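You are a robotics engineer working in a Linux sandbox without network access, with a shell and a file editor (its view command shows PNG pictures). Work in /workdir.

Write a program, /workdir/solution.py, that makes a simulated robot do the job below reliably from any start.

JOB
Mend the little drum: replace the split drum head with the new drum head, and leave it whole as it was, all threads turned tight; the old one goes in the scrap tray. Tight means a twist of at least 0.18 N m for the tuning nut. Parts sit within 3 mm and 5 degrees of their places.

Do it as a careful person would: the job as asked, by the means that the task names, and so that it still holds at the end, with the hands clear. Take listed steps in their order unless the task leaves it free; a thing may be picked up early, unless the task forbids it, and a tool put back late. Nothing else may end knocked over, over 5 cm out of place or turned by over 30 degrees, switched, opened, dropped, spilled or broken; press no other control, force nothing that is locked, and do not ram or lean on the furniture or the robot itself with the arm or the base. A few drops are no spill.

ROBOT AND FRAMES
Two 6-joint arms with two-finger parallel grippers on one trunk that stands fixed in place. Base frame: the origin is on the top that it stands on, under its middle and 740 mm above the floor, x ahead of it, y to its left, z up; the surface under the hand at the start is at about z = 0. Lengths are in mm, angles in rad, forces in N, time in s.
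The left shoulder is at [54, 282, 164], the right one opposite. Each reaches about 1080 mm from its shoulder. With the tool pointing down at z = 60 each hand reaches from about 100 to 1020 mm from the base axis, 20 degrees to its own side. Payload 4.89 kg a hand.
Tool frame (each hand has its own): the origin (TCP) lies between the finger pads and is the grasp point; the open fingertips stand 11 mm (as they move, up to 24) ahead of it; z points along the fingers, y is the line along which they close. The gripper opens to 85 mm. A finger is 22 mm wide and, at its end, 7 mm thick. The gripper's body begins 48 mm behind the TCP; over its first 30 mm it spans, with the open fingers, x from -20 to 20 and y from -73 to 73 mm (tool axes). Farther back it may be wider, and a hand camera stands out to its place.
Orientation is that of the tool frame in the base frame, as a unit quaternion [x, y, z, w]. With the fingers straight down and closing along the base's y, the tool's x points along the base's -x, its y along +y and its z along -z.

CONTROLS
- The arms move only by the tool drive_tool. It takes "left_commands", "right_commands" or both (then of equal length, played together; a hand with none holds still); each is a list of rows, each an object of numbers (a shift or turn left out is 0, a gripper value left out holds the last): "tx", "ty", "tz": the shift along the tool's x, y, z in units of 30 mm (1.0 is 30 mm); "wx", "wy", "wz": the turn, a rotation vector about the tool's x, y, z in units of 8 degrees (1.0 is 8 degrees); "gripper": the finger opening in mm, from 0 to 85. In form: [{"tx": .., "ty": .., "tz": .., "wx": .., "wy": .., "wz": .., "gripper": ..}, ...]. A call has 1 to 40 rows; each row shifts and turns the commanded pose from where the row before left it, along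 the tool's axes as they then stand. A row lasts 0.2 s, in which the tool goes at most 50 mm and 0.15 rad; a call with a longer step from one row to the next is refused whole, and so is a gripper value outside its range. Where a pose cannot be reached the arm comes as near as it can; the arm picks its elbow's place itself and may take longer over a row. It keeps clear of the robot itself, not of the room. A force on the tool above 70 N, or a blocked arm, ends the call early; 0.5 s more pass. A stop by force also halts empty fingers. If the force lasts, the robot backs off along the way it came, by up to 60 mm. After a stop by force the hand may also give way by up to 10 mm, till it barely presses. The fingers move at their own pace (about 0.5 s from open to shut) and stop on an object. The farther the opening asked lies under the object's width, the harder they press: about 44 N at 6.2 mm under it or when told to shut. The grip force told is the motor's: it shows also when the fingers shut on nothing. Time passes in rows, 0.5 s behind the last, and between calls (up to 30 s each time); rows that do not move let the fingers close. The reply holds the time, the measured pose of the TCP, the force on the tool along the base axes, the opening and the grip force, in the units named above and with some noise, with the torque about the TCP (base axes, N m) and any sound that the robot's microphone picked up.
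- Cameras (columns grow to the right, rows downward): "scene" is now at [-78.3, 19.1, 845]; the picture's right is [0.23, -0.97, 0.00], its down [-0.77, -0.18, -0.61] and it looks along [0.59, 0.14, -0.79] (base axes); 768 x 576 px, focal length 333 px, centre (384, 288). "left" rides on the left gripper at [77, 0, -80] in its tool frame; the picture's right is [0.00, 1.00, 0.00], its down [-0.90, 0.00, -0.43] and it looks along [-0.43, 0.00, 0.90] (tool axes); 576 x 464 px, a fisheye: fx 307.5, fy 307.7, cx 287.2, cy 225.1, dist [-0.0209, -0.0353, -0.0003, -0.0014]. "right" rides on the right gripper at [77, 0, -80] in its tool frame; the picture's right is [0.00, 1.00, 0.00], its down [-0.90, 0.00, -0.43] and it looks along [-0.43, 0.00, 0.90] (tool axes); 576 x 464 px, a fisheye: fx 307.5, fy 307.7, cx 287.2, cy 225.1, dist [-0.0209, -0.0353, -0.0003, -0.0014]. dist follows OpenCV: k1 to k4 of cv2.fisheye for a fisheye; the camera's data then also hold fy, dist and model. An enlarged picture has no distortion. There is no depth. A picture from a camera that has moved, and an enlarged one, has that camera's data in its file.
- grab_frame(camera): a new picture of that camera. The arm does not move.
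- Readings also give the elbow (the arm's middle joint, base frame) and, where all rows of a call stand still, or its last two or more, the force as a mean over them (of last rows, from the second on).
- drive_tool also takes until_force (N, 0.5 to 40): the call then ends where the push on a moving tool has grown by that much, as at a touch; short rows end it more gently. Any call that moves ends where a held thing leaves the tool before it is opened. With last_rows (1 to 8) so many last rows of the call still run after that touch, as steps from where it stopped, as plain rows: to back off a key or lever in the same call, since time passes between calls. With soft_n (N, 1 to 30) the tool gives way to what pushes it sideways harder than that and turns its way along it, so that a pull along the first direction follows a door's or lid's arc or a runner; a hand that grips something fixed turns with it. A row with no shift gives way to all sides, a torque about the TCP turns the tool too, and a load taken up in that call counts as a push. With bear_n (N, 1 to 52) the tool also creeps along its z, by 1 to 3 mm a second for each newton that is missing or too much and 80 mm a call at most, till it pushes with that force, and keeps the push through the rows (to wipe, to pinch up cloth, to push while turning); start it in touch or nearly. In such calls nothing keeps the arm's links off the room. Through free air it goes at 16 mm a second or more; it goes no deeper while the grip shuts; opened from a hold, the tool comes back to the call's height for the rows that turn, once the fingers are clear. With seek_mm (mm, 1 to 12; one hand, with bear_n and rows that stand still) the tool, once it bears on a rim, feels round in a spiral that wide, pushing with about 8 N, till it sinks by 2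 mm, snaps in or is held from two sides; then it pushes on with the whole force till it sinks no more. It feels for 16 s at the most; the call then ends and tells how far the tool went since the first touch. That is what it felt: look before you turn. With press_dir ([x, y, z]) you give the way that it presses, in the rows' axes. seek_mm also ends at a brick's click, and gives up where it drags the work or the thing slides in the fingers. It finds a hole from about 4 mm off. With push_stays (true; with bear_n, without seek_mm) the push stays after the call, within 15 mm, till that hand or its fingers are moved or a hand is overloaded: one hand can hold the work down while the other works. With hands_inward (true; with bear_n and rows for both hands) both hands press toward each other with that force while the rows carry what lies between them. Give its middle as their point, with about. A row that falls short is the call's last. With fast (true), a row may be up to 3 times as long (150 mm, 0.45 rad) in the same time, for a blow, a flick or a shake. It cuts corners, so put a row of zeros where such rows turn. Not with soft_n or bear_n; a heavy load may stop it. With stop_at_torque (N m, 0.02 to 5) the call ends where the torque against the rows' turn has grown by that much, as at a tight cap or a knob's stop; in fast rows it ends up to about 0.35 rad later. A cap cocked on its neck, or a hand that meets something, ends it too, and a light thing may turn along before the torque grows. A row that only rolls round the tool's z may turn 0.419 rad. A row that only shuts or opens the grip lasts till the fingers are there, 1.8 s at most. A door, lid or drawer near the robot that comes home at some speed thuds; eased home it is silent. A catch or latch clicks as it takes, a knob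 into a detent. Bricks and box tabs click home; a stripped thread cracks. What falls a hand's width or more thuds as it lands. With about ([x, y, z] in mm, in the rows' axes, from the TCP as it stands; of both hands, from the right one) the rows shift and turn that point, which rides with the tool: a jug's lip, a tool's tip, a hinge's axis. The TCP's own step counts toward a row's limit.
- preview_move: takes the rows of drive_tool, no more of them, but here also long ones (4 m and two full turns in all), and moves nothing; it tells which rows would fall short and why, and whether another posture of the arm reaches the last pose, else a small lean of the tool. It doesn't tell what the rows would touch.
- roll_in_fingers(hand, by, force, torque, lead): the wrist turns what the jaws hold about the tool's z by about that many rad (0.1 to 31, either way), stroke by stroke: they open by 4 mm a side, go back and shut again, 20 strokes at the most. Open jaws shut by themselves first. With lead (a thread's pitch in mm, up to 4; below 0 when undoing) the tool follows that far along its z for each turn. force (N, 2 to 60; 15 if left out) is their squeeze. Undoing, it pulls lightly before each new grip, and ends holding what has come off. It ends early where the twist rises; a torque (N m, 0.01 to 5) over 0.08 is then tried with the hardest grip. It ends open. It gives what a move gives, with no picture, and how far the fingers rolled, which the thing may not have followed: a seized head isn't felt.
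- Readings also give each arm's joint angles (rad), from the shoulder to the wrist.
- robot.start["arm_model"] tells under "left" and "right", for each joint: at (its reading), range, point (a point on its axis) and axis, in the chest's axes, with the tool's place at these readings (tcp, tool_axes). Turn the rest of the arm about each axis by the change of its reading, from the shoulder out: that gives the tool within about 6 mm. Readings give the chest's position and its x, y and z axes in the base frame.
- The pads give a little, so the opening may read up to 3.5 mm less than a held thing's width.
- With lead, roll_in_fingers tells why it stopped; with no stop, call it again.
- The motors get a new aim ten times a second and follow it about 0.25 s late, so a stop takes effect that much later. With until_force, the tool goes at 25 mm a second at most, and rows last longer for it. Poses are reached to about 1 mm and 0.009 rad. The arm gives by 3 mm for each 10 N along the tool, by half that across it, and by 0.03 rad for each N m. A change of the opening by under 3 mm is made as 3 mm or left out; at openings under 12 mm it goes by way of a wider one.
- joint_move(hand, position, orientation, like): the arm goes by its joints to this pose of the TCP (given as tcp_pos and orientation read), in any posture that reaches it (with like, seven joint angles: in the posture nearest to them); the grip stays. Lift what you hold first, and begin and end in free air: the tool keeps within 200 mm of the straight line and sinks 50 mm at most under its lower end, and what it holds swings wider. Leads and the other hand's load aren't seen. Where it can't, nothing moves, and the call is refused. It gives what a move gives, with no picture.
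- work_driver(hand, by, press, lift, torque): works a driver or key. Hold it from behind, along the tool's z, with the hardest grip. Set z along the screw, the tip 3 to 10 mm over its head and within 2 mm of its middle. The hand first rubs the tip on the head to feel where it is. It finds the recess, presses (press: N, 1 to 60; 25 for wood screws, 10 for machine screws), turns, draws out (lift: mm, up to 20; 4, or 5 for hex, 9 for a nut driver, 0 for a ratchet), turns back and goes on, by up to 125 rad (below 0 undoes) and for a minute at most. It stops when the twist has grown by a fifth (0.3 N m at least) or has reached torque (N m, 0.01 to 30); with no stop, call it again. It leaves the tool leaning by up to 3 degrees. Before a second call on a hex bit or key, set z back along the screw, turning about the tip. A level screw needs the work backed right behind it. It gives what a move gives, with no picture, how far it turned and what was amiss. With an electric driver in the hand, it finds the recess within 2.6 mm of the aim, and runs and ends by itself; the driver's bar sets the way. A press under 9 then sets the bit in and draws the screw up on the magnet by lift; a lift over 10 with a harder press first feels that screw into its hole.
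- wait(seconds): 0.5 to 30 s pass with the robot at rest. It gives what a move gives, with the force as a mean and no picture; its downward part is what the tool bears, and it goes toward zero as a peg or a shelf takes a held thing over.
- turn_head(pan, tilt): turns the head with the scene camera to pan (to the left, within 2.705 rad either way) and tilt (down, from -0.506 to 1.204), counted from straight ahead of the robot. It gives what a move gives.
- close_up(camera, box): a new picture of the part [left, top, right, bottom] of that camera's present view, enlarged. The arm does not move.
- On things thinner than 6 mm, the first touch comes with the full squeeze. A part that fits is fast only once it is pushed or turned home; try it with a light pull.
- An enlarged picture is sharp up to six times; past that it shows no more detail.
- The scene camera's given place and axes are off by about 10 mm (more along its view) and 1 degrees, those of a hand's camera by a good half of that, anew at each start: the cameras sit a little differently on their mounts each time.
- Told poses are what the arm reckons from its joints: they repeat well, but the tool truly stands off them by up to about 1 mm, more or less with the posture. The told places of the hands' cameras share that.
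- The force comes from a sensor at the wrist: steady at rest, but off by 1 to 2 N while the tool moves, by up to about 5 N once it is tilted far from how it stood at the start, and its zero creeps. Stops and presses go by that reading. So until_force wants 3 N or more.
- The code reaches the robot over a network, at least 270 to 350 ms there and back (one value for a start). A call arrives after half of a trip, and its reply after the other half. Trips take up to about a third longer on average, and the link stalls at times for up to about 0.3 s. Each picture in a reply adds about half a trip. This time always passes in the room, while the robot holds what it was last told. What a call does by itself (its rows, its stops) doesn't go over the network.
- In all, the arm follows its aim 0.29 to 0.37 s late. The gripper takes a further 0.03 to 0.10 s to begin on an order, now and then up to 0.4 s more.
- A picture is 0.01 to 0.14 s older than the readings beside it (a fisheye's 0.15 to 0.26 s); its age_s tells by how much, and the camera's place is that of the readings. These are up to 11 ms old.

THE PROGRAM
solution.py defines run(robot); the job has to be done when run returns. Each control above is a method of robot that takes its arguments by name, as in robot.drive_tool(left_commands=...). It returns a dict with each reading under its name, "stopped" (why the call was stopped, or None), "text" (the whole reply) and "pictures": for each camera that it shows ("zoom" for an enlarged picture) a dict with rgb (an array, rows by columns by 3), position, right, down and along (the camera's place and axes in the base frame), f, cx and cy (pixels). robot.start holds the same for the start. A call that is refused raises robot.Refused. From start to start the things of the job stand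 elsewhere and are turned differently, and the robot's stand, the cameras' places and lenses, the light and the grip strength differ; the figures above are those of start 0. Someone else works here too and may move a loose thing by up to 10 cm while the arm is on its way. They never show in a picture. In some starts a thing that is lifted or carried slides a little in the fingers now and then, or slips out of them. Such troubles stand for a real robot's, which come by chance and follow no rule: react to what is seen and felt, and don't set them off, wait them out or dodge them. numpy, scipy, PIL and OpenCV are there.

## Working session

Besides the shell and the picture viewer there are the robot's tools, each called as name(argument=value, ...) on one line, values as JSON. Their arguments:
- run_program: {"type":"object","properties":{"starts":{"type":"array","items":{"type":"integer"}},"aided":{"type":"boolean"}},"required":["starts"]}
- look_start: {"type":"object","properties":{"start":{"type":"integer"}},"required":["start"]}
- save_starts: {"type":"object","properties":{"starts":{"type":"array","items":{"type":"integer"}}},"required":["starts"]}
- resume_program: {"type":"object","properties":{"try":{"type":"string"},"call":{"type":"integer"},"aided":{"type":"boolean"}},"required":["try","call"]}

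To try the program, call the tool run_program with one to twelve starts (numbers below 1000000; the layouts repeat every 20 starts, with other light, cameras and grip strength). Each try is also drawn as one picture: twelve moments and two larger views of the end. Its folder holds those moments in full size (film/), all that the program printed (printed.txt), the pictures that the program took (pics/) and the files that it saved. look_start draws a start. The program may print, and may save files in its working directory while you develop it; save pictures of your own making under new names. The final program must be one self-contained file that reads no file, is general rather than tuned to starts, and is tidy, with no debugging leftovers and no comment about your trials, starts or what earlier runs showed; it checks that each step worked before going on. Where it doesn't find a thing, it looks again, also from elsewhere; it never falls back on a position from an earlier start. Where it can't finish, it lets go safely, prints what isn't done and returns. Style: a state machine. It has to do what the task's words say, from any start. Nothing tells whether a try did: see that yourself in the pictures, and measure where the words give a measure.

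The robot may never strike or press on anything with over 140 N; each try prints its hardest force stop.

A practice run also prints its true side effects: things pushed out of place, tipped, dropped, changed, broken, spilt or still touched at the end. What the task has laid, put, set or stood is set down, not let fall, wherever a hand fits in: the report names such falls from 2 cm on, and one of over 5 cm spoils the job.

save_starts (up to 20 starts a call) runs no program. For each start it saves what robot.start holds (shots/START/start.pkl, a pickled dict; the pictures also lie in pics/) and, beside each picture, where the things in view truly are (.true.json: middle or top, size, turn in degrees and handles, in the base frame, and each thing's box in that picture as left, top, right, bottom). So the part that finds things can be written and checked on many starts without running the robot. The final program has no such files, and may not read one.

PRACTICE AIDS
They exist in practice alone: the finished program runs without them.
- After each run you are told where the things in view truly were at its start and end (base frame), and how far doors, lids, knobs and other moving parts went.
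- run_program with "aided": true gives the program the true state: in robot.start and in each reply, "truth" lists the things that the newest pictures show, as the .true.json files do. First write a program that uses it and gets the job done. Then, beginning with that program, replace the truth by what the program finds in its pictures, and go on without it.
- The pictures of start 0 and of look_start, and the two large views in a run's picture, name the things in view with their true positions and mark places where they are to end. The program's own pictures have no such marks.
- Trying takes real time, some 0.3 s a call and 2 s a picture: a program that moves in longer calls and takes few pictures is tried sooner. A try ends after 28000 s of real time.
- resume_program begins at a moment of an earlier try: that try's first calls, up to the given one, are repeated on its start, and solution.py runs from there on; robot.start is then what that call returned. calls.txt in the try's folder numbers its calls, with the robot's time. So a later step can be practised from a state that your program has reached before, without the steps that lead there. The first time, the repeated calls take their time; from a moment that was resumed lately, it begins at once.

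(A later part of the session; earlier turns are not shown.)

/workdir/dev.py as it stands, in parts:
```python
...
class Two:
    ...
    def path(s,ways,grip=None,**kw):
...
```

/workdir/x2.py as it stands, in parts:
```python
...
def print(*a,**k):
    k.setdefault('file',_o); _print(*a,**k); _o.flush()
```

run_program(starts=[100,101,102,103,104,105,106,107,108,109,110,111])

```text
start 100: the program ran to its end; ended at 1157 s after 582 calls; force stops 0; side effects: none; picture: runs/037_start100/film.png
truly, at the start (base frame, mm): drum shell middle [397.0, 55.0, 58.0], turned -74.0 degrees; new drum head middle [251.0, 324.0, 37.0], turned 164.0 degrees; drum hoop middle [398.0, 56.0, 106.0], turned -74.0 degrees; tuning nut middle [486.0, 81.0, 113.0], turned -74.0 degrees; tuning nut middle [310.0, 125.0, 113.0], turned -74.0 degrees; tuning nut middle [359.0, -50.0, 113.0], turned -74.0 degrees; split drum head middle [385.0, 52.0, 95.0], turned -74.0 degrees; scrap top [400.0, -230.0, 4.0], turned -90.0 degrees; drum leaflet middle [657.0, 150.0, 133.0], turned -95.0 degrees; scrap tray middle [400.0, -230.0, 15.0], turned -90.0 degrees; stock box middle [760.0, 450.0, 28.0], turned -89.0 degrees
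truly, at the end (base frame, mm): drum shell middle [396.0, 58.0, 58.0], turned -76.0 degrees; new drum head middle [384.0, 55.0, 95.0], turned -160.0 degrees; drum hoop middle [397.0, 59.0, 106.0], turned -76.0 degrees; tuning nut middle [485.0, 81.0, 113.0], turned 150.0 degrees; tuning nut middle [310.0, 130.0, 113.0], turned 157.0 degrees; tuning nut middle [355.0, -46.0, 113.0], turned -172.0 degrees; split drum head middle [403.0, -229.0, 11.0], turned -135.0 degrees; scrap top [401.0, -229.0, 4.0], turned -90.0 degrees; round block middle [251.0, 324.0, 21.0], turned 164.0 degrees; drum leaflet middle [657.0, 150.0, 133.0], turned -95.0 degrees
The drum has its new head, its nuts are tight, and the split head is in the scrap tray.

start 101: the program ran to its end; ended at 1759 s after 908 calls; force stops 0; side effects: none; picture: runs/037_start101/film.png
truly, at the start (base frame, mm): drum shell middle [276.0, 50.0, 58.0], turned -112.0 degrees; new drum head middle [318.0, 354.0, 37.0], turned 152.0 degrees; drum hoop middle [276.0, 50.0, 106.0], turned -112.0 degrees; tuning nut middle [362.0, 16.0, 113.0], turned -112.0 degrees; tuning nut middle [248.0, 159.0, 113.0], turned -112.0 degrees; tuning nut middle [182.0, -10.0, 113.0], turned -112.0 degrees; split drum head middle [264.0, 55.0, 95.0], turned -112.0 degrees; scrap top [400.0, -230.0, 4.0], turned -90.0 degrees; drum leaflet middle [688.0, -20.0, 133.0], turned -83.0 degrees; scrap tray middle [400.0, -230.0, 15.0], turned -90.0 degrees
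truly, at the end (base frame, mm): drum shell middle [275.0, 53.0, 58.0], turned -114.0 degrees; new drum head middle [262.0, 58.0, 95.0], turned 128.0 degrees; drum hoop middle [275.0, 52.0, 106.0], turned -114.0 degrees; tuning nut middle [359.0, 15.0, 113.0], turned 91.0 degrees; tuning nut middle [253.0, 162.0, 113.0], turned -22.0 degrees; tuning nut middle [178.0, -3.0, 113.0], turned 178.0 degrees; split drum head middle [400.0, -231.0, 11.0], turned -135.0 degrees; scrap top [400.0, -231.0, 4.0], turned -90.0 degrees; round block middle [318.0, 354.0, 21.0], turned 152.0 degrees
Setback while taking the tuning nuts off: the left hand was stopped on its way: stopped in row 5 (left hand): the held thing left the tool; the commanded pose is now the measured one.
Setback while putting the tuning nuts back: the left hand was stopped on its way: stopped in row 12 (left hand): the held thing left the tool; the commanded pose is now the measured one.
Setback while putting the tuning nuts back: the nut has slipped out of the fingers.
Setback while putting the tuning nuts back: the fingers met something on their way to the nut.
Setback while putting the tuning nuts back: a tuning nut does not stay upright.
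Setback while putting the tuning nuts back: the left hand was stopped on its way: stopped in row 4 (left hand): the held thing left the tool; the commanded pose is now the measured one.
The drum has its new head, its nuts are tight, and the split head is in the scrap tray.

start 102: the program ran to its end; ended at 1122 s after 581 calls; force stops 0; side effects: none; picture: runs/037_start102/film.png
truly, at the start (base frame, mm): drum shell middle [410.0, 26.0, 58.0], turned -111.0 degrees; new drum head middle [384.0, 277.0, 37.0], turned 169.0 degrees; drum hoop middle [411.0, 25.0, 106.0], turned -111.0 degrees; tuning nut middle [496.0, -8.0, 113.0], turned -111.0 degrees; tuning nut middle [383.0, 134.0, 113.0], turned -111.0 degrees; tuning nut middle [316.0, -35.0, 113.0], turned -111.0 degrees; split drum head middle [398.0, 30.0, 95.0], turned -111.0 degrees; scrap top [350.0, -280.0, 4.0], turned -90.0 degrees; stock box middle [710.0, 400.0, 28.0], turned -89.0 degrees; drum leaflet middle [665.0, -30.0, 133.0], turned -92.0 degrees; scrap tray middle [350.0, -280.0, 15.0], turned -90.0 degrees; pencil middle [725.0, 580.0, 3.0], turned -70.0 degrees
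truly, at the end (base frame, mm): drum shell middle [408.0, 28.0, 58.0], turned -112.0 degrees; new drum head middle [397.0, 34.0, 95.0], turned 113.0 degrees; drum hoop middle [409.0, 28.0, 106.0], turned -112.0 degrees; tuning nut middle [494.0, -6.0, 113.0], turned 94.0 degrees; tuning nut middle [381.0, 136.0, 113.0], turned 120.0 degrees; tuning nut middle [314.0, -33.0, 113.0], turned 10.0 degrees; split drum head middle [353.0, -283.0, 11.0], turned -44.0 degrees; scrap top [353.0, -282.0, 4.0], turned -90.0 degrees; round block middle [384.0, 277.0, 21.0], turned 169.0 degrees; single sleeve middle [638.0, -502.0, 10.0], turned -89.0 degrees; single sleeve middle [642.0, -497.0, 6.0], turned -89.0 degrees; single sleeve middle [643.0, -504.0, 2.0], turned -93.0 degrees
Setback while putting the tuning nuts back: the fingers closed on no nut.
The drum has its new head, its nuts are tight, and the split head is in the scrap tray.

start 103: the program ran to its end; ended at 1171 s after 577 calls; force stops 0; side effects: none; picture: runs/037_start103/film.png
truly, at the start (base frame, mm): drum shell middle [327.0, 164.0, 58.0], turned -57.0 degrees; new drum head middle [306.0, 448.0, 37.0], turned 169.0 degrees; drum hoop middle [328.0, 165.0, 106.0], turned -57.0 degrees; tuning nut middle [405.0, 214.0, 113.0], turned -57.0 degrees; tuning nut middle [223.0, 206.0, 113.0], turned -57.0 degrees; tuning nut middle [321.0, 52.0, 113.0], turned -57.0 degrees; split drum head middle [316.0, 157.0, 95.0], turned -57.0 degrees; scrap top [350.0, -130.0, 4.0], turned -90.0 degrees; drum leaflet middle [634.0, 145.0, 133.0], turned -104.0 degrees; scrap tray middle [350.0, -130.0, 15.0], turned -90.0 degrees; stock box middle [710.0, 550.0, 28.0], turned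 -89.0 degrees; single sleeve middle [638.0, -352.0, 10.0], turned -89.0 degrees; single sleeve middle [643.0, -347.0, 6.0], turned -89.0 degrees; single sleeve middle [643.0, -354.0, 2.0], turned -93.0 degrees
truly, at the end (base frame, mm): drum shell middle [325.0, 165.0, 58.0], turned -57.0 degrees; new drum head middle [314.0, 158.0, 95.0], turned -169.0 degrees; drum hoop middle [325.0, 165.0, 106.0], turned -57.0 degrees; tuning nut middle [402.0, 216.0, 113.0], turned 167.0 degrees; tuning nut middle [220.0, 205.0, 113.0], turned -152.0 degrees; tuning nut middle [321.0, 53.0, 113.0], turned -161.0 degrees; split drum head middle [351.0, -131.0, 11.0], turned -75.0 degrees; scrap top [350.0, -130.0, 4.0], turned -90.0 degrees; round block middle [306.0, 448.0, 21.0], turned 169.0 degrees; drum leaflet middle [634.0, 145.0, 133.0], turned -104.0 degrees
The drum has its new head, its nuts are tight, and the split head is in the scrap tray.

start 104: the program ran to its end; ended at 1150 s after 617 calls; force stops 0; side effects: none; picture: runs/037_start104/film.png
truly, at the start (base frame, mm): drum shell middle [220.0, 114.0, 58.0], turned -123.0 degrees; new drum head middle [411.0, 392.0, 37.0], turned 167.0 degrees; drum hoop middle [221.0, 113.0, 106.0], turned -123.0 degrees; tuning nut middle [297.0, 63.0, 113.0], turned -123.0 degrees; tuning nut middle [215.0, 225.0, 113.0], turned -123.0 degrees; tuning nut middle [116.0, 73.0, 113.0], turned -123.0 degrees; split drum head middle [209.0, 121.0, 95.0], turned -123.0 degrees; scrap top [350.0, -180.0, 4.0], turned -90.0 degrees; drum leaflet middle [662.0, 70.0, 133.0], turned -95.0 degrees; scrap tray middle [350.0, -180.0, 15.0], turned -90.0 degrees; stock box middle [710.0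, 500.0, 28.0], turned -89.0 degrees
truly, at the end (base frame, mm): drum shell middle [222.0, 115.0, 58.0], turned -126.0 degrees; new drum head middle [212.0, 122.0, 95.0], turned -168.0 degrees; drum hoop middle [223.0, 114.0, 106.0], turned -126.0 degrees; tuning nut middle [296.0, 61.0, 113.0], turned 87.0 degrees; tuning nut middle [222.0, 227.0, 113.0], turned 125.0 degrees; tuning nut middle [116.0, 80.0, 113.0], turned 132.0 degrees; split drum head middle [353.0, -181.0, 11.0], turned -105.0 degrees; scrap top [352.0, -182.0, 4.0], turned -90.0 degrees; round block middle [411.0, 392.0, 21.0], turned 167.0 degrees; single sleeve middle [638.0, -402.0, 10.0], turned -89.0 degrees; single sleeve middle [643.0, -397.0, 6.0], turned -89.0 degrees
The drum has its new head, its nuts are tight, and the split head is in the scrap tray.

start 105: the program ran to its end; ended at 1183 s after 1415 calls; force stops 0; side effects: none; picture: runs/037_start105/film.png
truly, at the start (base frame, mm): drum shell middle [362.0, 99.0, 58.0], turned -60.0 degrees; new drum head middle [375.0, 398.0, 37.0], turned -178.0 degrees; drum hoop middle [363.0, 100.0, 106.0], turned -60.0 degrees; tuning nut middle [442.0, 146.0, 113.0], turned -60.0 degrees; tuning nut middle [260.0, 145.0, 113.0], turned -60.0 degrees; tuning nut middle [352.0, -12.0, 113.0], turned -60.0 degrees; split drum head middle [351.0, 93.0, 95.0], turned -60.0 degrees; scrap top [350.0, -180.0, 4.0], turned -90.0 degrees; drum leaflet middle [632.0, -16.0, 133.0], turned -94.0 degrees; stock box middle [710.0, 500.0, 28.0], turned -89.0 degrees; scrap tray middle [350.0, -180.0, 15.0], turned -90.0 degrees
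truly, at the end (base frame, mm): drum shell middle [358.0, 100.0, 58.0], turned -55.0 degrees; new drum head middle [348.0, 94.0, 95.0], turned 165.0 degrees; drum hoop middle [346.0, 11.0, 70.0], turned -124.0 degrees; tuning nut middle [579.0, 340.0, 14.0], turned 67.0 degrees; tuning nut middle [519.0, 579.0, 14.0], turned 97.0 degrees; tuning nut middle [339.0, 639.0, 14.0], turned 113.0 degrees; split drum head middle [352.0, -182.0, 11.0], turned 15.0 degrees; scrap top [352.0, -183.0, 4.0], turned -90.0 degrees; round block middle [375.0, 398.0, 21.0], turned -178.0 degrees; single sleeve middle [638.0, -401.0, 10.0], turned -89.0 degrees; single sleeve middle [643.0, -397.0, 6.0], turned -89.0 degrees
Setback while putting the hoop back: the hands feel nothing between them.
Setback while putting the hoop back: the hoop is not to be seen.
Setback while putting the hoop back: the left hand has no way to where it is needed.
Setback while putting the hoop back: the hoop is not to be seen.
Setback while putting the hoop back: the left hand has no way to where it is needed.
Setback while putting the hoop back: the left hand has no way to where it is needed.
Not done: putting the hoop back; seating the hoop; putting the tuning nuts back; tightening the tuning nuts; checking the finished drum.

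start 106: the program ran to its end; ended at 1124 s after 569 calls; force stops 0; side effects: none; picture: runs/037_start106/film.png
truly, at the start (base frame, mm): drum shell middle [416.0, 113.0, 58.0], turned -122.0 degrees; new drum head middle [279.0, 392.0, 37.0], turned -149.0 degrees; drum hoop middle [417.0, 112.0, 106.0], turned -122.0 degrees; tuning nut middle [495.0, 64.0, 113.0], turned -122.0 degrees; tuning nut middle [409.0, 224.0, 113.0], turned -122.0 degrees; tuning nut middle [313.0, 70.0, 113.0], turned -122.0 degrees; split drum head middle [406.0, 119.0, 95.0], turned -122.0 degrees; scrap top [400.0, -180.0, 4.0], turned -90.0 degrees; drum leaflet middle [710.0, 16.0, 133.0], turned -95.0 degrees; stock box middle [760.0, 500.0, 28.0], turned -89.0 degrees; scrap tray middle [400.0, -180.0, 15.0], turned -90.0 degrees; pencil middle [775.0, 680.0, 3.0], turned -70.0 degrees; single sleeve middle [688.0, -402.0, 10.0], turned -89.0 degrees; single sleeve middle [693.0, -397.0, 6.0], turned -89.0 degrees; single sleeve middle [693.0, -404.0, 2.0], turned -93.0 degrees
truly, at the end (base frame, mm): drum shell middle [416.0, 115.0, 58.0], turned -120.0 degrees; new drum head middle [405.0, 121.0, 95.0], turned -179.0 degrees; drum hoop middle [416.0, 115.0, 106.0], turned -120.0 degrees; tuning nut middle [495.0, 69.0, 113.0], turned 107.0 degrees; tuning nut middle [405.0, 227.0, 113.0], turned 134.0 degrees; tuning nut middle [314.0, 70.0, 113.0], turned 16.0 degrees; split drum head middle [401.0, -181.0, 11.0], turned 164.0 degrees; scrap top [400.0, -180.0, 4.0], turned -90.0 degrees; round block middle [279.0, 392.0, 21.0], turned -149.0 degrees
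The drum has its new head, its nuts are tight, and the split head is in the scrap tray.

start 107: the program ran to its end; ended at 1182 s after 588 calls; force stops 0; side effects: none; picture: runs/037_start107/film.png
truly, at the start (base frame, mm): drum shell middle [218.0, 57.0, 58.0], turned -114.0 degrees; new drum head middle [432.0, 346.0, 37.0], turned 174.0 degrees; drum hoop middle [219.0, 57.0, 106.0], turned -114.0 degrees; tuning nut middle [303.0, 19.0, 113.0], turned -114.0 degrees; tuning nut middle [196.0, 167.0, 113.0], turned -114.0 degrees; tuning nut middle [122.0, 1.0, 113.0], turned -114.0 degrees; split drum head middle [207.0, 62.0, 95.0], turned -114.0 degrees; scrap top [400.0, -230.0, 4.0], turned -90.0 degrees; stock box middle [760.0, 450.0, 28.0], turned -89.0 degrees; drum leaflet middle [678.0, 118.0, 133.0], turned -96.0 degrees; scrap tray middle [400.0, -230.0, 15.0], turned -90.0 degrees; single sleeve middle [688.0, -452.0, 10.0], turned -89.0 degrees; single sleeve middle [693.0, -447.0, 6.0], turned -89.0 degrees; single sleeve middle [693.0, -454.0, 2.0], turned -93.0 degrees; pencil middle [775.0, 630.0, 3.0], turned -70.0 degrees
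truly, at the end (base frame, mm): drum shell middle [220.0, 59.0, 58.0], turned -112.0 degrees; new drum head middle [209.0, 64.0, 95.0], turned 152.0 degrees; drum hoop middle [222.0, 59.0, 106.0], turned -112.0 degrees; tuning nut middle [306.0, 25.0, 113.0], turned 132.0 degrees; tuning nut middle [194.0, 168.0, 113.0], turned 154.0 degrees; tuning nut middle [126.0, -1.0, 113.0], turned 125.0 degrees; split drum head middle [400.0, -232.0, 11.0], turned -135.0 degrees; scrap top [399.0, -231.0, 4.0], turned -90.0 degrees; round block middle [432.0, 346.0, 21.0], turned 174.0 degrees; drum leaflet middle [678.0, 118.0, 133.0], turned -96.0 degrees
The drum has its new head, its nuts are tight, and the split head is in the scrap tray.

start 108: the program ran to its end; ended at 1460 s after 1869 calls; force stops 0; side effects: none; picture: runs/037_start108/film.png
truly, at the start (base frame, mm): drum shell middle [210.0, 116.0, 58.0], turned -69.0 degrees; new drum head middle [304.0, 391.0, 37.0], turned 180.0 degrees; drum hoop middle [211.0, 117.0, 106.0], turned -69.0 degrees; tuning nut middle [296.0, 150.0, 113.0], turned -69.0 degrees; tuning nut middle [116.0, 177.0, 113.0], turned -69.0 degrees; tuning nut middle [182.0, 8.0, 113.0], turned -69.0 degrees; split drum head middle [198.0, 112.0, 95.0], turned -69.0 degrees; scrap top [350.0, -180.0, 4.0], turned -90.0 degrees; drum leaflet middle [619.0, 117.0, 133.0], turned -78.0 degrees; stock box middle [710.0, 500.0, 28.0], turned -89.0 degrees; scrap tray middle [350.0, -180.0, 15.0], turned -90.0 degrees
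truly, at the end (base frame, mm): drum shell middle [209.0, 124.0, 58.0], turned -60.0 degrees; new drum head middle [197.0, 118.0, 95.0], turned -146.0 degrees; drum hoop middle [220.0, 139.0, 101.0], turned -73.0 degrees; tuning nut middle [518.0, 460.0, 14.0], turned 67.0 degrees; tuning nut middle [400.0, 60.0, 14.0], turned 112.0 degrees; tuning nut middle [400.0, 599.0, 14.0], turned 112.0 degrees; split drum head middle [354.0, -184.0, 11.0], turned -45.0 degrees; scrap top [353.0, -183.0, 4.0], turned -90.0 degrees; round block middle [304.0, 391.0, 21.0], turned 180.0 degrees; drum leaflet middle [619.0, 117.0, 133.0], turned -78.0 degrees; single sleeve middle [638.0, -402.0, 10.0], turned -89.0 degrees; single sleeve middle [643.0, -397.0, 6.0], turned -89.0 degrees; single sleeve middle [643.0, -404.0, 2.0], turned -93.0 degrees
Setback while putting the hoop back: the hands feel nothing between them.
Setback while putting the hoop back: the left hand has no way to where it is needed.
Setback while putting the hoop back: the left hand has no way to where it is needed.
Setback while putting the hoop back: the hoop is not to be seen.
Setback while putting the hoop back: the hoop is not to be seen.
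Setback while putting the hoop back: the left hand has no way to where it is needed.
Not done: putting the hoop back; seating the hoop; putting the tuning nuts back; tightening the tuning nuts; checking the finished drum.

start 109: the program ran to its end; ended at 1161 s after 579 calls; force stops 0; side effects: none; picture: runs/037_start109/film.png
truly, at the start (base frame, mm): drum shell middle [493.0, 84.0, 58.0], turned -95.0 degrees; new drum head middle [409.0, 329.0, 37.0], turned -167.0 degrees; drum hoop middle [494.0, 84.0, 106.0], turned -95.0 degrees; tuning nut middle [585.0, 75.0, 113.0], turned -95.0 degrees; tuning nut middle [436.0, 180.0, 113.0], turned -95.0 degrees; tuning nut middle [420.0, -1.0, 113.0], turned -95.0 degrees; split drum head middle [480.0, 85.0, 95.0], turned -95.0 degrees; scrap top [400.0, -230.0, 4.0], turned -90.0 degrees; drum leaflet middle [723.0, 10.0, 133.0], turned -89.0 degrees; stock box middle [760.0, 450.0, 28.0], turned -89.0 degrees; scrap tray middle [400.0, -230.0, 15.0], turned -90.0 degrees
truly, at the end (base frame, mm): drum shell middle [493.0, 86.0, 58.0], turned -92.0 degrees; new drum head middle [480.0, 87.0, 95.0], turned -158.0 degrees; drum hoop middle [494.0, 86.0, 106.0], turned -92.0 degrees; tuning nut middle [585.0, 82.0, 113.0], turned 123.0 degrees; tuning nut middle [431.0, 179.0, 113.0], turned -159.0 degrees; tuning nut middle [424.0, -3.0, 113.0], turned 153.0 degrees; split drum head middle [402.0, -231.0, 11.0], turned -135.0 degrees; scrap top [402.0, -229.0, 4.0], turned -90.0 degrees; round block middle [409.0, 329.0, 21.0], turned -167.0 degrees
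Setback while putting the tuning nuts back: the left hand was stopped on its way: stopped in row 10 (left hand): the held thing left the tool; the commanded pose is now the measured one.
The drum has its new head, its nuts are tight, and the split head is in the scrap tray.

start 110: the program ran to its end; ended at 1103 s after 593 calls; force stops 0; side effects: none; picture: runs/037_start110/film.png
truly, at the start (base frame, mm): drum shell middle [398.0, 129.0, 58.0], turned -81.0 degrees; new drum head middle [356.0, 393.0, 37.0], turned -150.0 degrees; drum hoop middle [399.0, 129.0, 106.0], turned -81.0 degrees; tuning nut middle [489.0, 142.0, 113.0], turned -81.0 degrees; tuning nut middle [320.0, 209.0, 113.0], turned -81.0 degrees; tuning nut middle [347.0, 29.0, 113.0], turned -81.0 degrees; split drum head middle [386.0, 127.0, 95.0], turned -81.0 degrees; scrap top [350.0, -180.0, 4.0], turned -90.0 degrees; drum leaflet middle [659.0, 198.0, 133.0], turned -97.0 degrees; stock box middle [710.0, 500.0, 28.0], turned -89.0 degrees; scrap tray middle [350.0, -180.0, 15.0], turned -90.0 degrees; single sleeve middle [643.0, -397.0, 6.0], turned -89.0 degrees; single sleeve middle [638.0, -402.0, 10.0], turned -89.0 degrees; single sleeve middle [643.0, -404.0, 2.0], turned -93.0 degrees
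truly, at the end (base frame, mm): drum shell middle [395.0, 128.0, 58.0], turned -80.0 degrees; new drum head middle [382.0, 126.0, 95.0], turned -105.0 degrees; drum hoop middle [396.0, 129.0, 106.0], turned -80.0 degrees; tuning nut middle [486.0, 144.0, 113.0], turned 159.0 degrees; tuning nut middle [316.0, 206.0, 113.0], turned 172.0 degrees; tuning nut middle [347.0, 27.0, 113.0], turned 151.0 degrees; split drum head middle [352.0, -179.0, 11.0], turned -44.0 degrees; scrap top [351.0, -181.0, 4.0], turned -90.0 degrees; round block middle [356.0, 393.0, 21.0], turned -150.0 degrees; drum leaflet middle [659.0, 198.0, 133.0], turned -97.0 degrees; single sleeve middle [638.0, -402.0, 10.0], turned -89.0 degrees; single sleeve middle [643.0, -397.0, 6.0], turned -89.0 degrees; single sleeve middle [643.0, -404.0, 2.0], turned -93.0 degrees
The drum has its new head, its nuts are tight, and the split head is in the scrap tray.

start 111: the program ran to its end; ended at 1147 s after 575 calls; force stops 0; side effects: none; picture: runs/037_start111/film.png
truly, at the start (base frame, mm): drum shell middle [184.0, 60.0, 58.0], turned -102.0 degrees; new drum head middle [323.0, 338.0, 37.0], turned -172.0 degrees; drum hoop middle [185.0, 60.0, 106.0], turned -102.0 degrees; tuning nut middle [275.0, 42.0, 113.0], turned -102.0 degrees; tuning nut middle [139.0, 162.0, 113.0], turned -102.0 degrees; tuning nut middle [102.0, -16.0, 113.0], turned -102.0 degrees; split drum head middle [172.0, 63.0, 95.0], turned -102.0 degrees; scrap top [400.0, -230.0, 4.0], turned -90.0 degrees; drum leaflet middle [673.0, 125.0, 133.0], turned -99.0 degrees; stock box middle [760.0, 450.0, 28.0], turned -89.0 degrees; scrap tray middle [400.0, -230.0, 15.0], turned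 -90.0 degrees
truly, at the end (base frame, mm): drum shell middle [184.0, 64.0, 58.0], turned -102.0 degrees; new drum head middle [172.0, 67.0, 95.0], turned -173.0 degrees; drum hoop middle [185.0, 64.0, 106.0], turned -102.0 degrees; tuning nut middle [275.0, 44.0, 113.0], turned 135.0 degrees; tuning nut middle [140.0, 166.0, 113.0], turned 140.0 degrees; tuning nut middle [101.0, -12.0, 113.0], turned 168.0 degrees; split drum head middle [403.0, -227.0, 11.0], turned -136.0 degrees; scrap top [400.0, -230.0, 4.0], turned -90.0 degrees; round block middle [323.0, 338.0, 21.0], turned -172.0 degrees; drum leaflet middle [673.0, 125.0, 133.0], turned -99.0 degrees
The drum has its new head, its nuts are tight, and the split head is in the scrap tray.
```

```bash
cd /workdir; ls runs/037_start105/film runs/037_start108/film | tr '\n' ' '; python3 - <<'E'
import glob,cv2,os,numpy as np,re
ims=[]
for s in (105,108):
    d=f'runs/037_start{s}'
    calls=open(d+'/calls.txt').read().split('\n')
    cu=[l.split()[:2] for l in calls if 'close_up' in l]
    fs=sorted(glob.glob(d+'/pics/*_zoom.png'),key=lambda f:int(os.path.basename(f).split('_')[0]))
    print(s,[(c[0],c[1]) for c in cu[:22]])
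    for f in fs[13:19]:
        i=cv2.imread(f); ims.append(cv2.resize(i,(400,400)))
M=np.vstack([np.hstack(ims[k:k+4]) for k in range(0,12,4)]); cv2.imwrite('v/a.png',M)
E
```

```text
runs/037_start105/film: 00_0s.png 01_36s.png 02_78s.png 03_129s.png 04_189s.png 05_269s.png 06_420s.png 07_583s.png 08_763s.png 09_891s.png 10_1041s.png 11_1183s.png  runs/037_start108/film: 00_0s.png 01_47s.png 02_89s.png 03_156s.png 04_233s.png 05_371s.png 06_507s.png 07_742s.png 08_866s.png 09_1069s.png 10_1248s.png 11_1460s.png 105 [('6', '7.1'), ('10', '11.9'), ('14', '16.8'), ('18', '21.7'), ('46', '58.1'), ('79', '160.6'), ('112', '262.5'), ('144', '362.7'), ('147', '365.2'), ('191', '433.6'), ('194', '437.1'), ('233', '497.0'), ('236', '501.9'), ('239', '505.6'), ('276', '564.0'), ('311', '578.9'), ('314', '583.2'), ('375', '643.2'), ('413', '661.4'), ('451', '679.6'), ('489', '697.9'), ('496', '707.7')]
108 [('6', '7.7'), ('10', '12.8'), ('14', '17.9'), ('18', '22.9'), ('46', '60.1'), ('79', '163.7'), ('112', '267.4'), ('145', '370.9'), ('148', '373.5'), ('196', '450.1'), ('199', '453.9'), ('241', '518.6'), ('244', '523.4'), ('247', '527.1'), ('301', '602.3'), ('336', '618.6'), ('339', '623.1'), ('409', '699.0'), ('447', '718.5'), ('485', '738.1'), ('523', '757.7'), ('530', '767.7')]
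```

View /workdir/v/a.png

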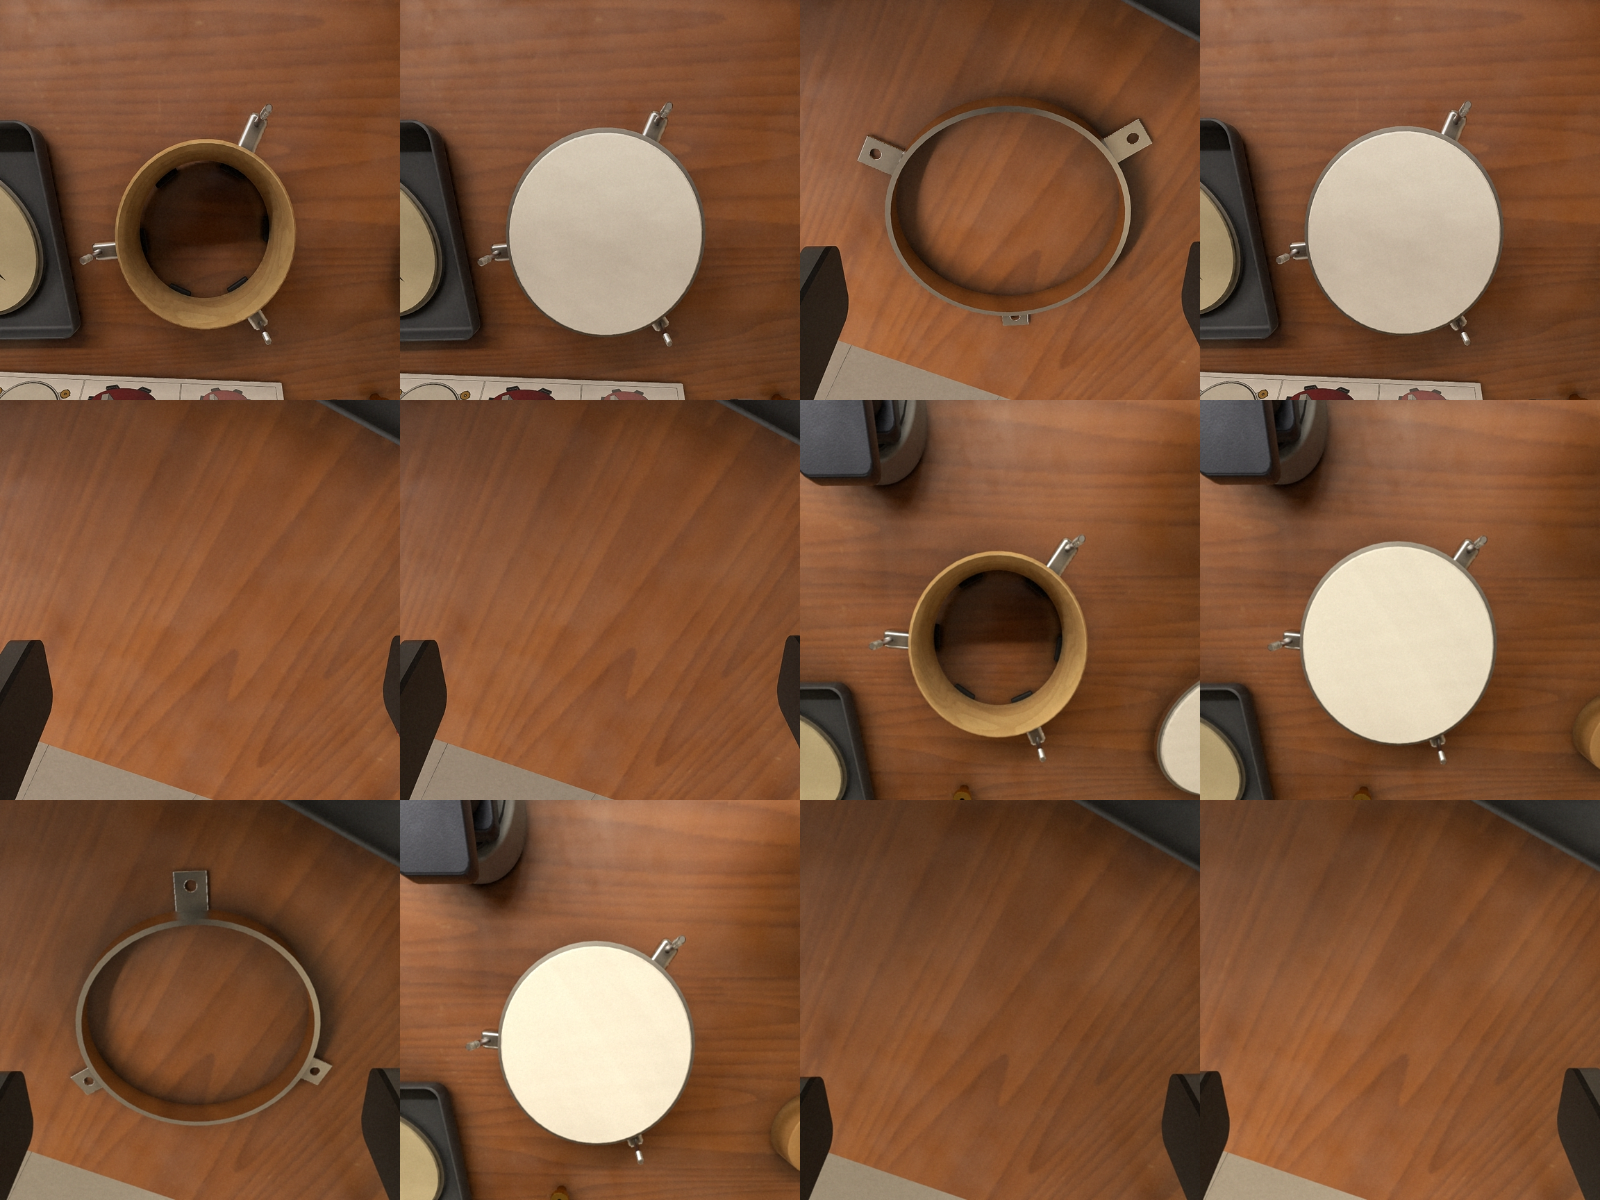

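```bash
cd /workdir && ls && wc -l p_*.py solution.py && md5sum solution.py
```

```text
__pycache__
b.sh
bak
bak2
base.py
build.py
dev.py
dev2.py
devlog.py
e1.py
e10.py
e11.py
e12.py
e13.py
e2.py
e3.py
e4.py
e5.py
e6.py
e7.py
e8.py
e9.py
ed.py
hoopcases.pkl
lab.py
layouts.py
lg.py
lq.sh
m0left.npy
mk.sh
mont.py
p_cam.py
p_const.py
p_hand.py
p_job.py
p_move.py
p_nut.py
p_ring.py
p_room.py
p_see.py
pics
probe.py
rm
runs
shots
solution.py
st.py
start0
t1.py
t10.py
t11.py
t12.py
t13.py
t14.py
t15.py
t16.py
t17.py
t18.py
t19.py
t2.py
t20.py
t3.py
t4.py
t5.py
t6.py
t7.py
t8.py
t9.py
v
vis.py
x1.py
x2.py
x3.py
x4.py
x5.py
    94 p_cam.py
    54 p_const.py
   131 p_hand.py
   390 p_job.py
   137 p_move.py
   259 p_nut.py
   223 p_ring.py
   109 p_room.py
   243 p_see.py
  1640 solution.py
  3280 total
5e5de01af629f6b810090e37796de24a  solution.py
```

```bash
cd /workdir && cat p_const.py p_ring.py
```

```text
# The robot.
HANDS = ('left', 'right')
ARM_BASES = {'left': (60.0, 420.0), 'right': (60.0, -420.0)}
RESTS = {'left': (400.0, 330.0, 360.0), 'right': (420.0, -560.0, 360.0)}
WORK_AREA = (400.0, 60.0)
LOOKOUTS = ((190.0, -180.0), (190.0, 60.0), (260.0, 300.0), (470.0, 380.0), (470.0, 100.0), (450.0, -200.0))
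STRIDE, ROLL_STEP, WRIST_RANGE = 48.0, 0.415, 2.88
SHOULDER_HEIGHT, SHOULDER_RADIUS = 164.0, 92.0
CAMERA_BACK, CAMERA_UP = 77.0, 80.0
FINGER_HALF_WIDTH, FINGER_THICKNESS = 11.0, 7.0

# The drum. Heights are those of the assembled drum.
THIRD = 2 * math.pi / 3
STUD_CIRCLE = 105.0
HEAD_SEAT, HOOP_SEAT, SHELL_TOP, NUT_TOP = 88.0, 96.0, 100.0, 127.0
HEAD_HEIGHT, HEAD_WALL, HOOP_HEIGHT, EAR_THICKNESS, LUG_TOP, BLOCK_SEAT = 14.0, 8.0, 20.0, 3.0, 62.0, 30.0
TRAY_HALF, TRAY_FLOOR, TRAY_TOP = 112.5, 4.0, 30.0

# The tuning nuts: shape, the TCP's height over a held one, jaw openings, the turn to just short of the seat, twist.
NUT_LENGTH, NUT_BARREL, NUT_RADIUS, BARREL_RADIUS, NUT_HOLE = 28.0, 18.0, 12.8, 7.0, 3.1
OVER_NUT = 14.5
NUT_SHUT, NUT_LOOSE, NUT_WIDE = 19.0, 35.0, 46.0
PITCH, RUN_DOWN, TIGHT, TIGHT_ENOUGH = 1.0, 33.0, 0.30, 0.24
# After three quarters of a turn, the next grip centres the nut across the way that the last one did.
STROKE = 1.5 * math.pi
TIPPED = -math.radians(57)

# Looks. A tint is taken against the table's; a round edge has a radius and the way that the tint changes outward;
# bars stand out from a round thing, from one radius to another, with half their width.
TINTS = {'split head': (-0.33, -0.18, 0.8), 'new head': (-0.38, -0.34, 0.92)}
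SHELL_EDGE = (79.2, (1.0, 0.0, -0.5))
HEAD_EDGE = (87.2, (1.0, 0.5, 0.0))
LOOSE_HOOP_EDGE = (88.1, (1.0, 0.5, 0.0))
HOOP_EDGE = (88.1, (1.0, 0.75, 0.25))
EARS = (96.0, 113.0, 11.0)
LUGS = (95.0, 108.0, 8.5)

# A ring that two hands carry: its radius, without and with ears, and its wall's height; then, from its underside,
# how low the higher finger should reach and how low the lower one may.
Ring = namedtuple('Ring', 'name radius span wall reach floor')
HOOP = Ring('hoop', 87.7, 118.0, HOOP_HEIGHT, 5.0, 2.0)
OLD_HEAD = Ring('split head', 87.0, 87.0, HEAD_WALL, -2.0, -11.0)
NEW_HEAD = Ring('new head', 87.0, 87.0, HEAD_WALL, -5.0, -22.0)
LIFT_OFF, CARRY_LEVEL, SQUEEZE, LEANS = 22.0, 150.0, 12.0, (0.0, 0.42, 0.55, -0.42, 0.75)
LEEWAY = (0.0, -0.15, 0.15)


class Setback(Exception):
    """A step has not worked."""


class NoWay(Setback):
    """The hand cannot get to what it is after; it has touched nothing on the way."""


# ---------------------------------------------------------------- carrying a ring between both hands

class Cradle:
    """Two hands that face each other across a ring, each with its open fingers as a V against the ring's wall.

    A station is where the ring is: the middle of its underside, and the direction in which the left hand stands."""

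    def __init__(self, ring, lean):
        self.ring, self.lean = ring, lean
        self.opening = 20.0 if lean else 40.0
        slant, upright = abs(math.sin(lean)), math.cos(lean)
        higher = max(ring.reach, ring.floor + (self.opening + FINGER_THICKNESS) * slant)
        self.lowest = higher - (self.opening + FINGER_THICKNESS) * slant
        self.overlap = ring.wall - max(higher, 0)
        self.contact = ring.wall - self.overlap / 2
        self.back = fingertip(self.opening) - (self.contact - higher + self.opening / 2 * slant) / upright
        aside = (self.opening - self.overlap * slant) / 2 / upright
        self.touch = math.sqrt(ring.radius ** 2 - aside ** 2) + FINGER_HALF_WIDTH

    def poses(self, station, gap):
        """Both hands' poses with this gap between the fingers and the ring."""
        out = heading(station[3])
        middle = station[:3] + UP * self.contact + turn(out * self.lean) @ UP * self.back
        return {'left': pose(middle + out * (self.touch + gap), station[3] - math.pi, out * self.lean),
                'right': pose(middle - out * (self.touch + gap), station[3], out * self.lean)}

    def ways(self, coming, going=()):
        """The poses of coming by these stations, closing on the ring, and going by those."""
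        halves = [station for pair in zip(going, going[1:]) for station in (sum(pair) / 2, pair[1])]
        return ([self.poses(station, 8) for station in coming]
                + [self.poses(station, -4) for station in coming[-1:] + halves])

    def clearance(self, room, station, handled):
        return min(room.clearance(hand, tool, self.opening, [handled]) for hand, tool in self.poses(station, 8).items())

    def passes_things(self, room, stations, handled):
        circle = self.ring.span * spokes(24)
        return all(self.clearance(room, step, handled) > 2 and room.gap(step[:3] + circle, [handled]).min() > 6
                   for step in steps_along(stations))

    def passes_shoulders(self, stations):
        for step in steps_along(stations):
            lines = np.vstack([shoulder_line(hand, tool) for hand, tool in self.poses(step, 0).items()])
            side = max(np.linalg.norm(lines - step[:2], axis=1).min() - self.ring.span, 0)
            if math.hypot(side, SHOULDER_HEIGHT - step[2] - HEAD_HEIGHT) < SHOULDER_RADIUS:
                return False
        return True

    def exits(self, room, source, handled):
        """Clear ways up from a station: straight, or first sideways and low, out from under a shoulder."""
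        if self.passes_shoulders([source, aloft(source)]):
            yield [aloft(source)]
            return
        away = source[:2] - min(ARM_BASES.values(), key=lambda base: np.linalg.norm(source[:2] - base))
        raised = source + (0, 0, LIFT_OFF, 0)
        for reach, aside in itertools.product((50, 80, 110), (0.0, 0.5, -0.5)):
            out = raised + np.append(reach * heading(math.atan2(away[1], away[0]) + aside), 0)
            if self.passes_shoulders([raised, out, aloft(out)]) and self.passes_things(room, [raised, out], handled):
                yield [out, aloft(out)]


def aloft(station):
    return np.array([station[0], station[1], CARRY_LEVEL, station[3]])


def detours(station):
    """Ways down to a station: straight, or by the middle of the table."""
    return [aloft(station), station], [aloft([*WORK_AREA, 0, station[3]]), aloft(station), station]


def steps_along(stations):
    """Short steps along the straight ways from each of these stations to the next."""
    steps = []
    for first, last in zip(stations, stations[1:]):
        count = math.ceil(max(np.linalg.norm((last - first)[:3]) / 22, abs(last[3] - first[3]) / 0.1, 1))
        steps += list(np.linspace(first, last, count + 1)[1:])
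    return steps


class Carrier:
    """Lifts a ring with both hands and sets it down elsewhere."""

    def __init__(self, arms, room):
        self.arms, self.room = arms, room
        self.cradle = self.station = None
        self.gap, self.holding = 0.0, False
        self.unloaded, self.offsets = {}, {}
        self.trail, self.balked = [], []

    def plan(self, ring, pairs, handled, least=0.0):
        """The most upright cradle that both arms can bring from their rests to a source and on to its target.

        `handled` names what the fingers may touch at either. Gives the cradle with the stations to come by and those
        to go by; the source ends the first, the target the second."""
        pairs = list(pairs)
        for lean in LEANS:
            cradle, comings = Cradle(ring, lean), {}
            for source, target in pairs if cradle.overlap > 3.5 else ():
                if (min(map(cradle.clearance, [self.room] * 2, (source, target), handled)) < least
                        or any(lean == tried and np.linalg.norm((source - station) * (1, 1, 1, 100)) < 12
                               for tried, station in self.balked)):
                    continue
                if tuple(source) not in comings:
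                    coming = next((way for way in detours(source) if self.arms.reaches(cradle.ways(way))), None)
                    exits = list(cradle.exits(self.room, source, handled[0]))[:2] if coming else []
                    comings[tuple(source)] = coming, exits
                coming, exits = comings[tuple(source)]
                for going in (out + on for out in exits for on in detours(target)):
                    if (cradle.passes_shoulders(going) and cradle.passes_things(self.room, going[:-1], handled[0])
                            and self.arms.reaches(cradle.ways(coming, going))):
                        return cradle, coming, going
        self.balked = []
        raise Setback(f'the hands find no way to carry the {ring.name}')

    def balk(self, reason):
        """The setback for a way that the arms could not follow; it is not planned again."""
        self.balked.append((self.cradle.lean, self.trail[0]))
        return Setback(reason)

    def loads(self):
        """The weaker hand's push on the ring, and the upward force that the ring gives back."""
        out = heading(self.station[3])
        forces = {hand: self.arms.force(hand) - self.unloaded[hand] for hand in HANDS}
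        return min(forces['left'] @ out, -forces['right'] @ out), sum(forces.values())[2]

    def shift(self, station, by=None):
        ways = [self.cradle.poses(step, self.gap) for step in by or steps_along([self.station, station])]
        stopped = self.arms.follow(ways, afresh=False)
        self.station = station
        if stopped:
            short = sum(self.arms.aims[hand] - self.arms.pose(hand) for hand in HANDS)[:3] / 2
            self.station = station - np.append(short, 0)
            raise self.balk('the hands were stopped: ' + stopped)
        if self.loads()[0] < 2.0:
            raise self.balk('the hands feel nothing between them')

    def tend(self):
        """Keeps up the squeeze, and puts the hands back to how they stood to the ring when they took it."""
        nominal = self.cradle.poses(self.station, 0)
        for hand in HANDS:
            self.arms.aims[hand][:3] += (self.arms.pose(hand) - nominal[hand])[:3] - self.offsets[hand]
        self.gap -= np.clip((SQUEEZE - self.loads()[0]) / 5.0, -1.0, 1.5)
        self.shift(self.station)

    def convey(self, stations):
        """Carries the ring by these stations, in legs short enough for the hands to stay in step."""
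        for station in stations:
            first = self.station
            count = math.ceil(np.linalg.norm((station - first)[:3]) / 160)
            for k in range(1, count + 1):
                self.shift(first + (station - first) * k / count)
                self.tend()
            self.trail.append(station)

    def take(self, cradle, coming):
        source = coming[-1]
        self.cradle, self.station, self.trail = cradle, source, [source]
        over = cradle.poses(source + (0, 0, 34, 0), 8)
        if self.arms.follow([cradle.poses(station, 8) for station in coming[:-1]] + [over], grip=cradle.opening):
            raise self.balk('the hands were stopped on their way')
        if self.arms.settle(over, 1.0) > 4:
            raise self.balk('the hands do not get to the ring')
        if self.arms.follow([cradle.poses(source, 8)], step=5, until_force=6):
            raise Setback('the hands met something beside the ring')
        self.arms.settle(cradle.poses(source, 8), 0.8)
        self.unloaded = {hand: self.arms.force(hand) for hand in HANDS}
        self.gap = -2.0
        self.arms.follow([cradle.poses(source, self.gap)], step=2.5)
        while self.loads()[0] < SQUEEZE - 3:
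            self.gap -= 1.5
            if self.gap < -8:
                raise Setback('the hands found no ring between them')
            self.arms.follow([cradle.poses(source, self.gap)], afresh=False)
        self.holding = True
        nominal = cradle.poses(source, 0)
        self.offsets = {hand: (self.arms.pose(hand) - nominal[hand])[:3] for hand in HANDS}
        off_middle = heading(source[3]) * (sum(self.offsets.values()) @ heading(source[3])) / 2
        self.offsets = {hand: offset - off_middle for hand, offset in self.offsets.items()}
        for height in (4, 12, LIFT_OFF):
            self.shift(source + (0, 0, height, 0))
            if self.loads()[1] < -12:
                raise Setback('the ring does not come free')

    def rub(self, radius):
        """Slides the ring once round a small circle while it bears on a rim, so that it drops over it."""
        middle, count = self.station, 14 + 4 * round(radius)
        circle = [middle + np.append(radius * way, 0.006 * (-1) ** k) for k, way in enumerate(spokes(count))]
        self.shift(middle, circle + [circle[0], middle, middle])

    def lower(self, target, snug):
        """Lowers the ring step by step till it rests. A snug one has to go over something, and is rubbed onto it."""
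        target = target + (0, 0, 0 if snug else max(-self.cradle.lowest, 0), 0)
        radii = [1.2, 2.2, 3.2, 1.7, 4.2, 2.7] if snug else []
        self.shift(target + (0, 0, 29, 0))
        self.tend()
        hanging = self.loads()[1]
        for height in range(26, -5, -3):
            self.shift(target + (0, 0, height, 0))
            while self.loads()[1] - hanging > 5:
                if height < (3 if radii else 8):
                    return
                if not radii:
                    raise Setback('the ring does not go down to its place')
                self.rub(radii.pop(0))
        raise Setback('the ring finds nothing to rest on')

    def release(self):
        self.holding = False
        self.arms.follow([self.cradle.poses(self.station + (0, 0, 2, 0), 4)], step=2.5, afresh=False)
        self.arms.follow([self.cradle.poses(self.station + (0, 0, 30, 0), 4)], step=10)
        self.arms.follow([self.cradle.poses(aloft(self.station), 8)])

    def put_back(self):
        """After a setback: returns a ring that is still held to where it came from."""
        if self.holding and self.loads()[0] > 2.0:
            with suppress(Setback):
                source, *passed = self.trail
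                self.convey(passed[::-1])
                self.lower(source, True)
        if self.holding:
            self.release()
```

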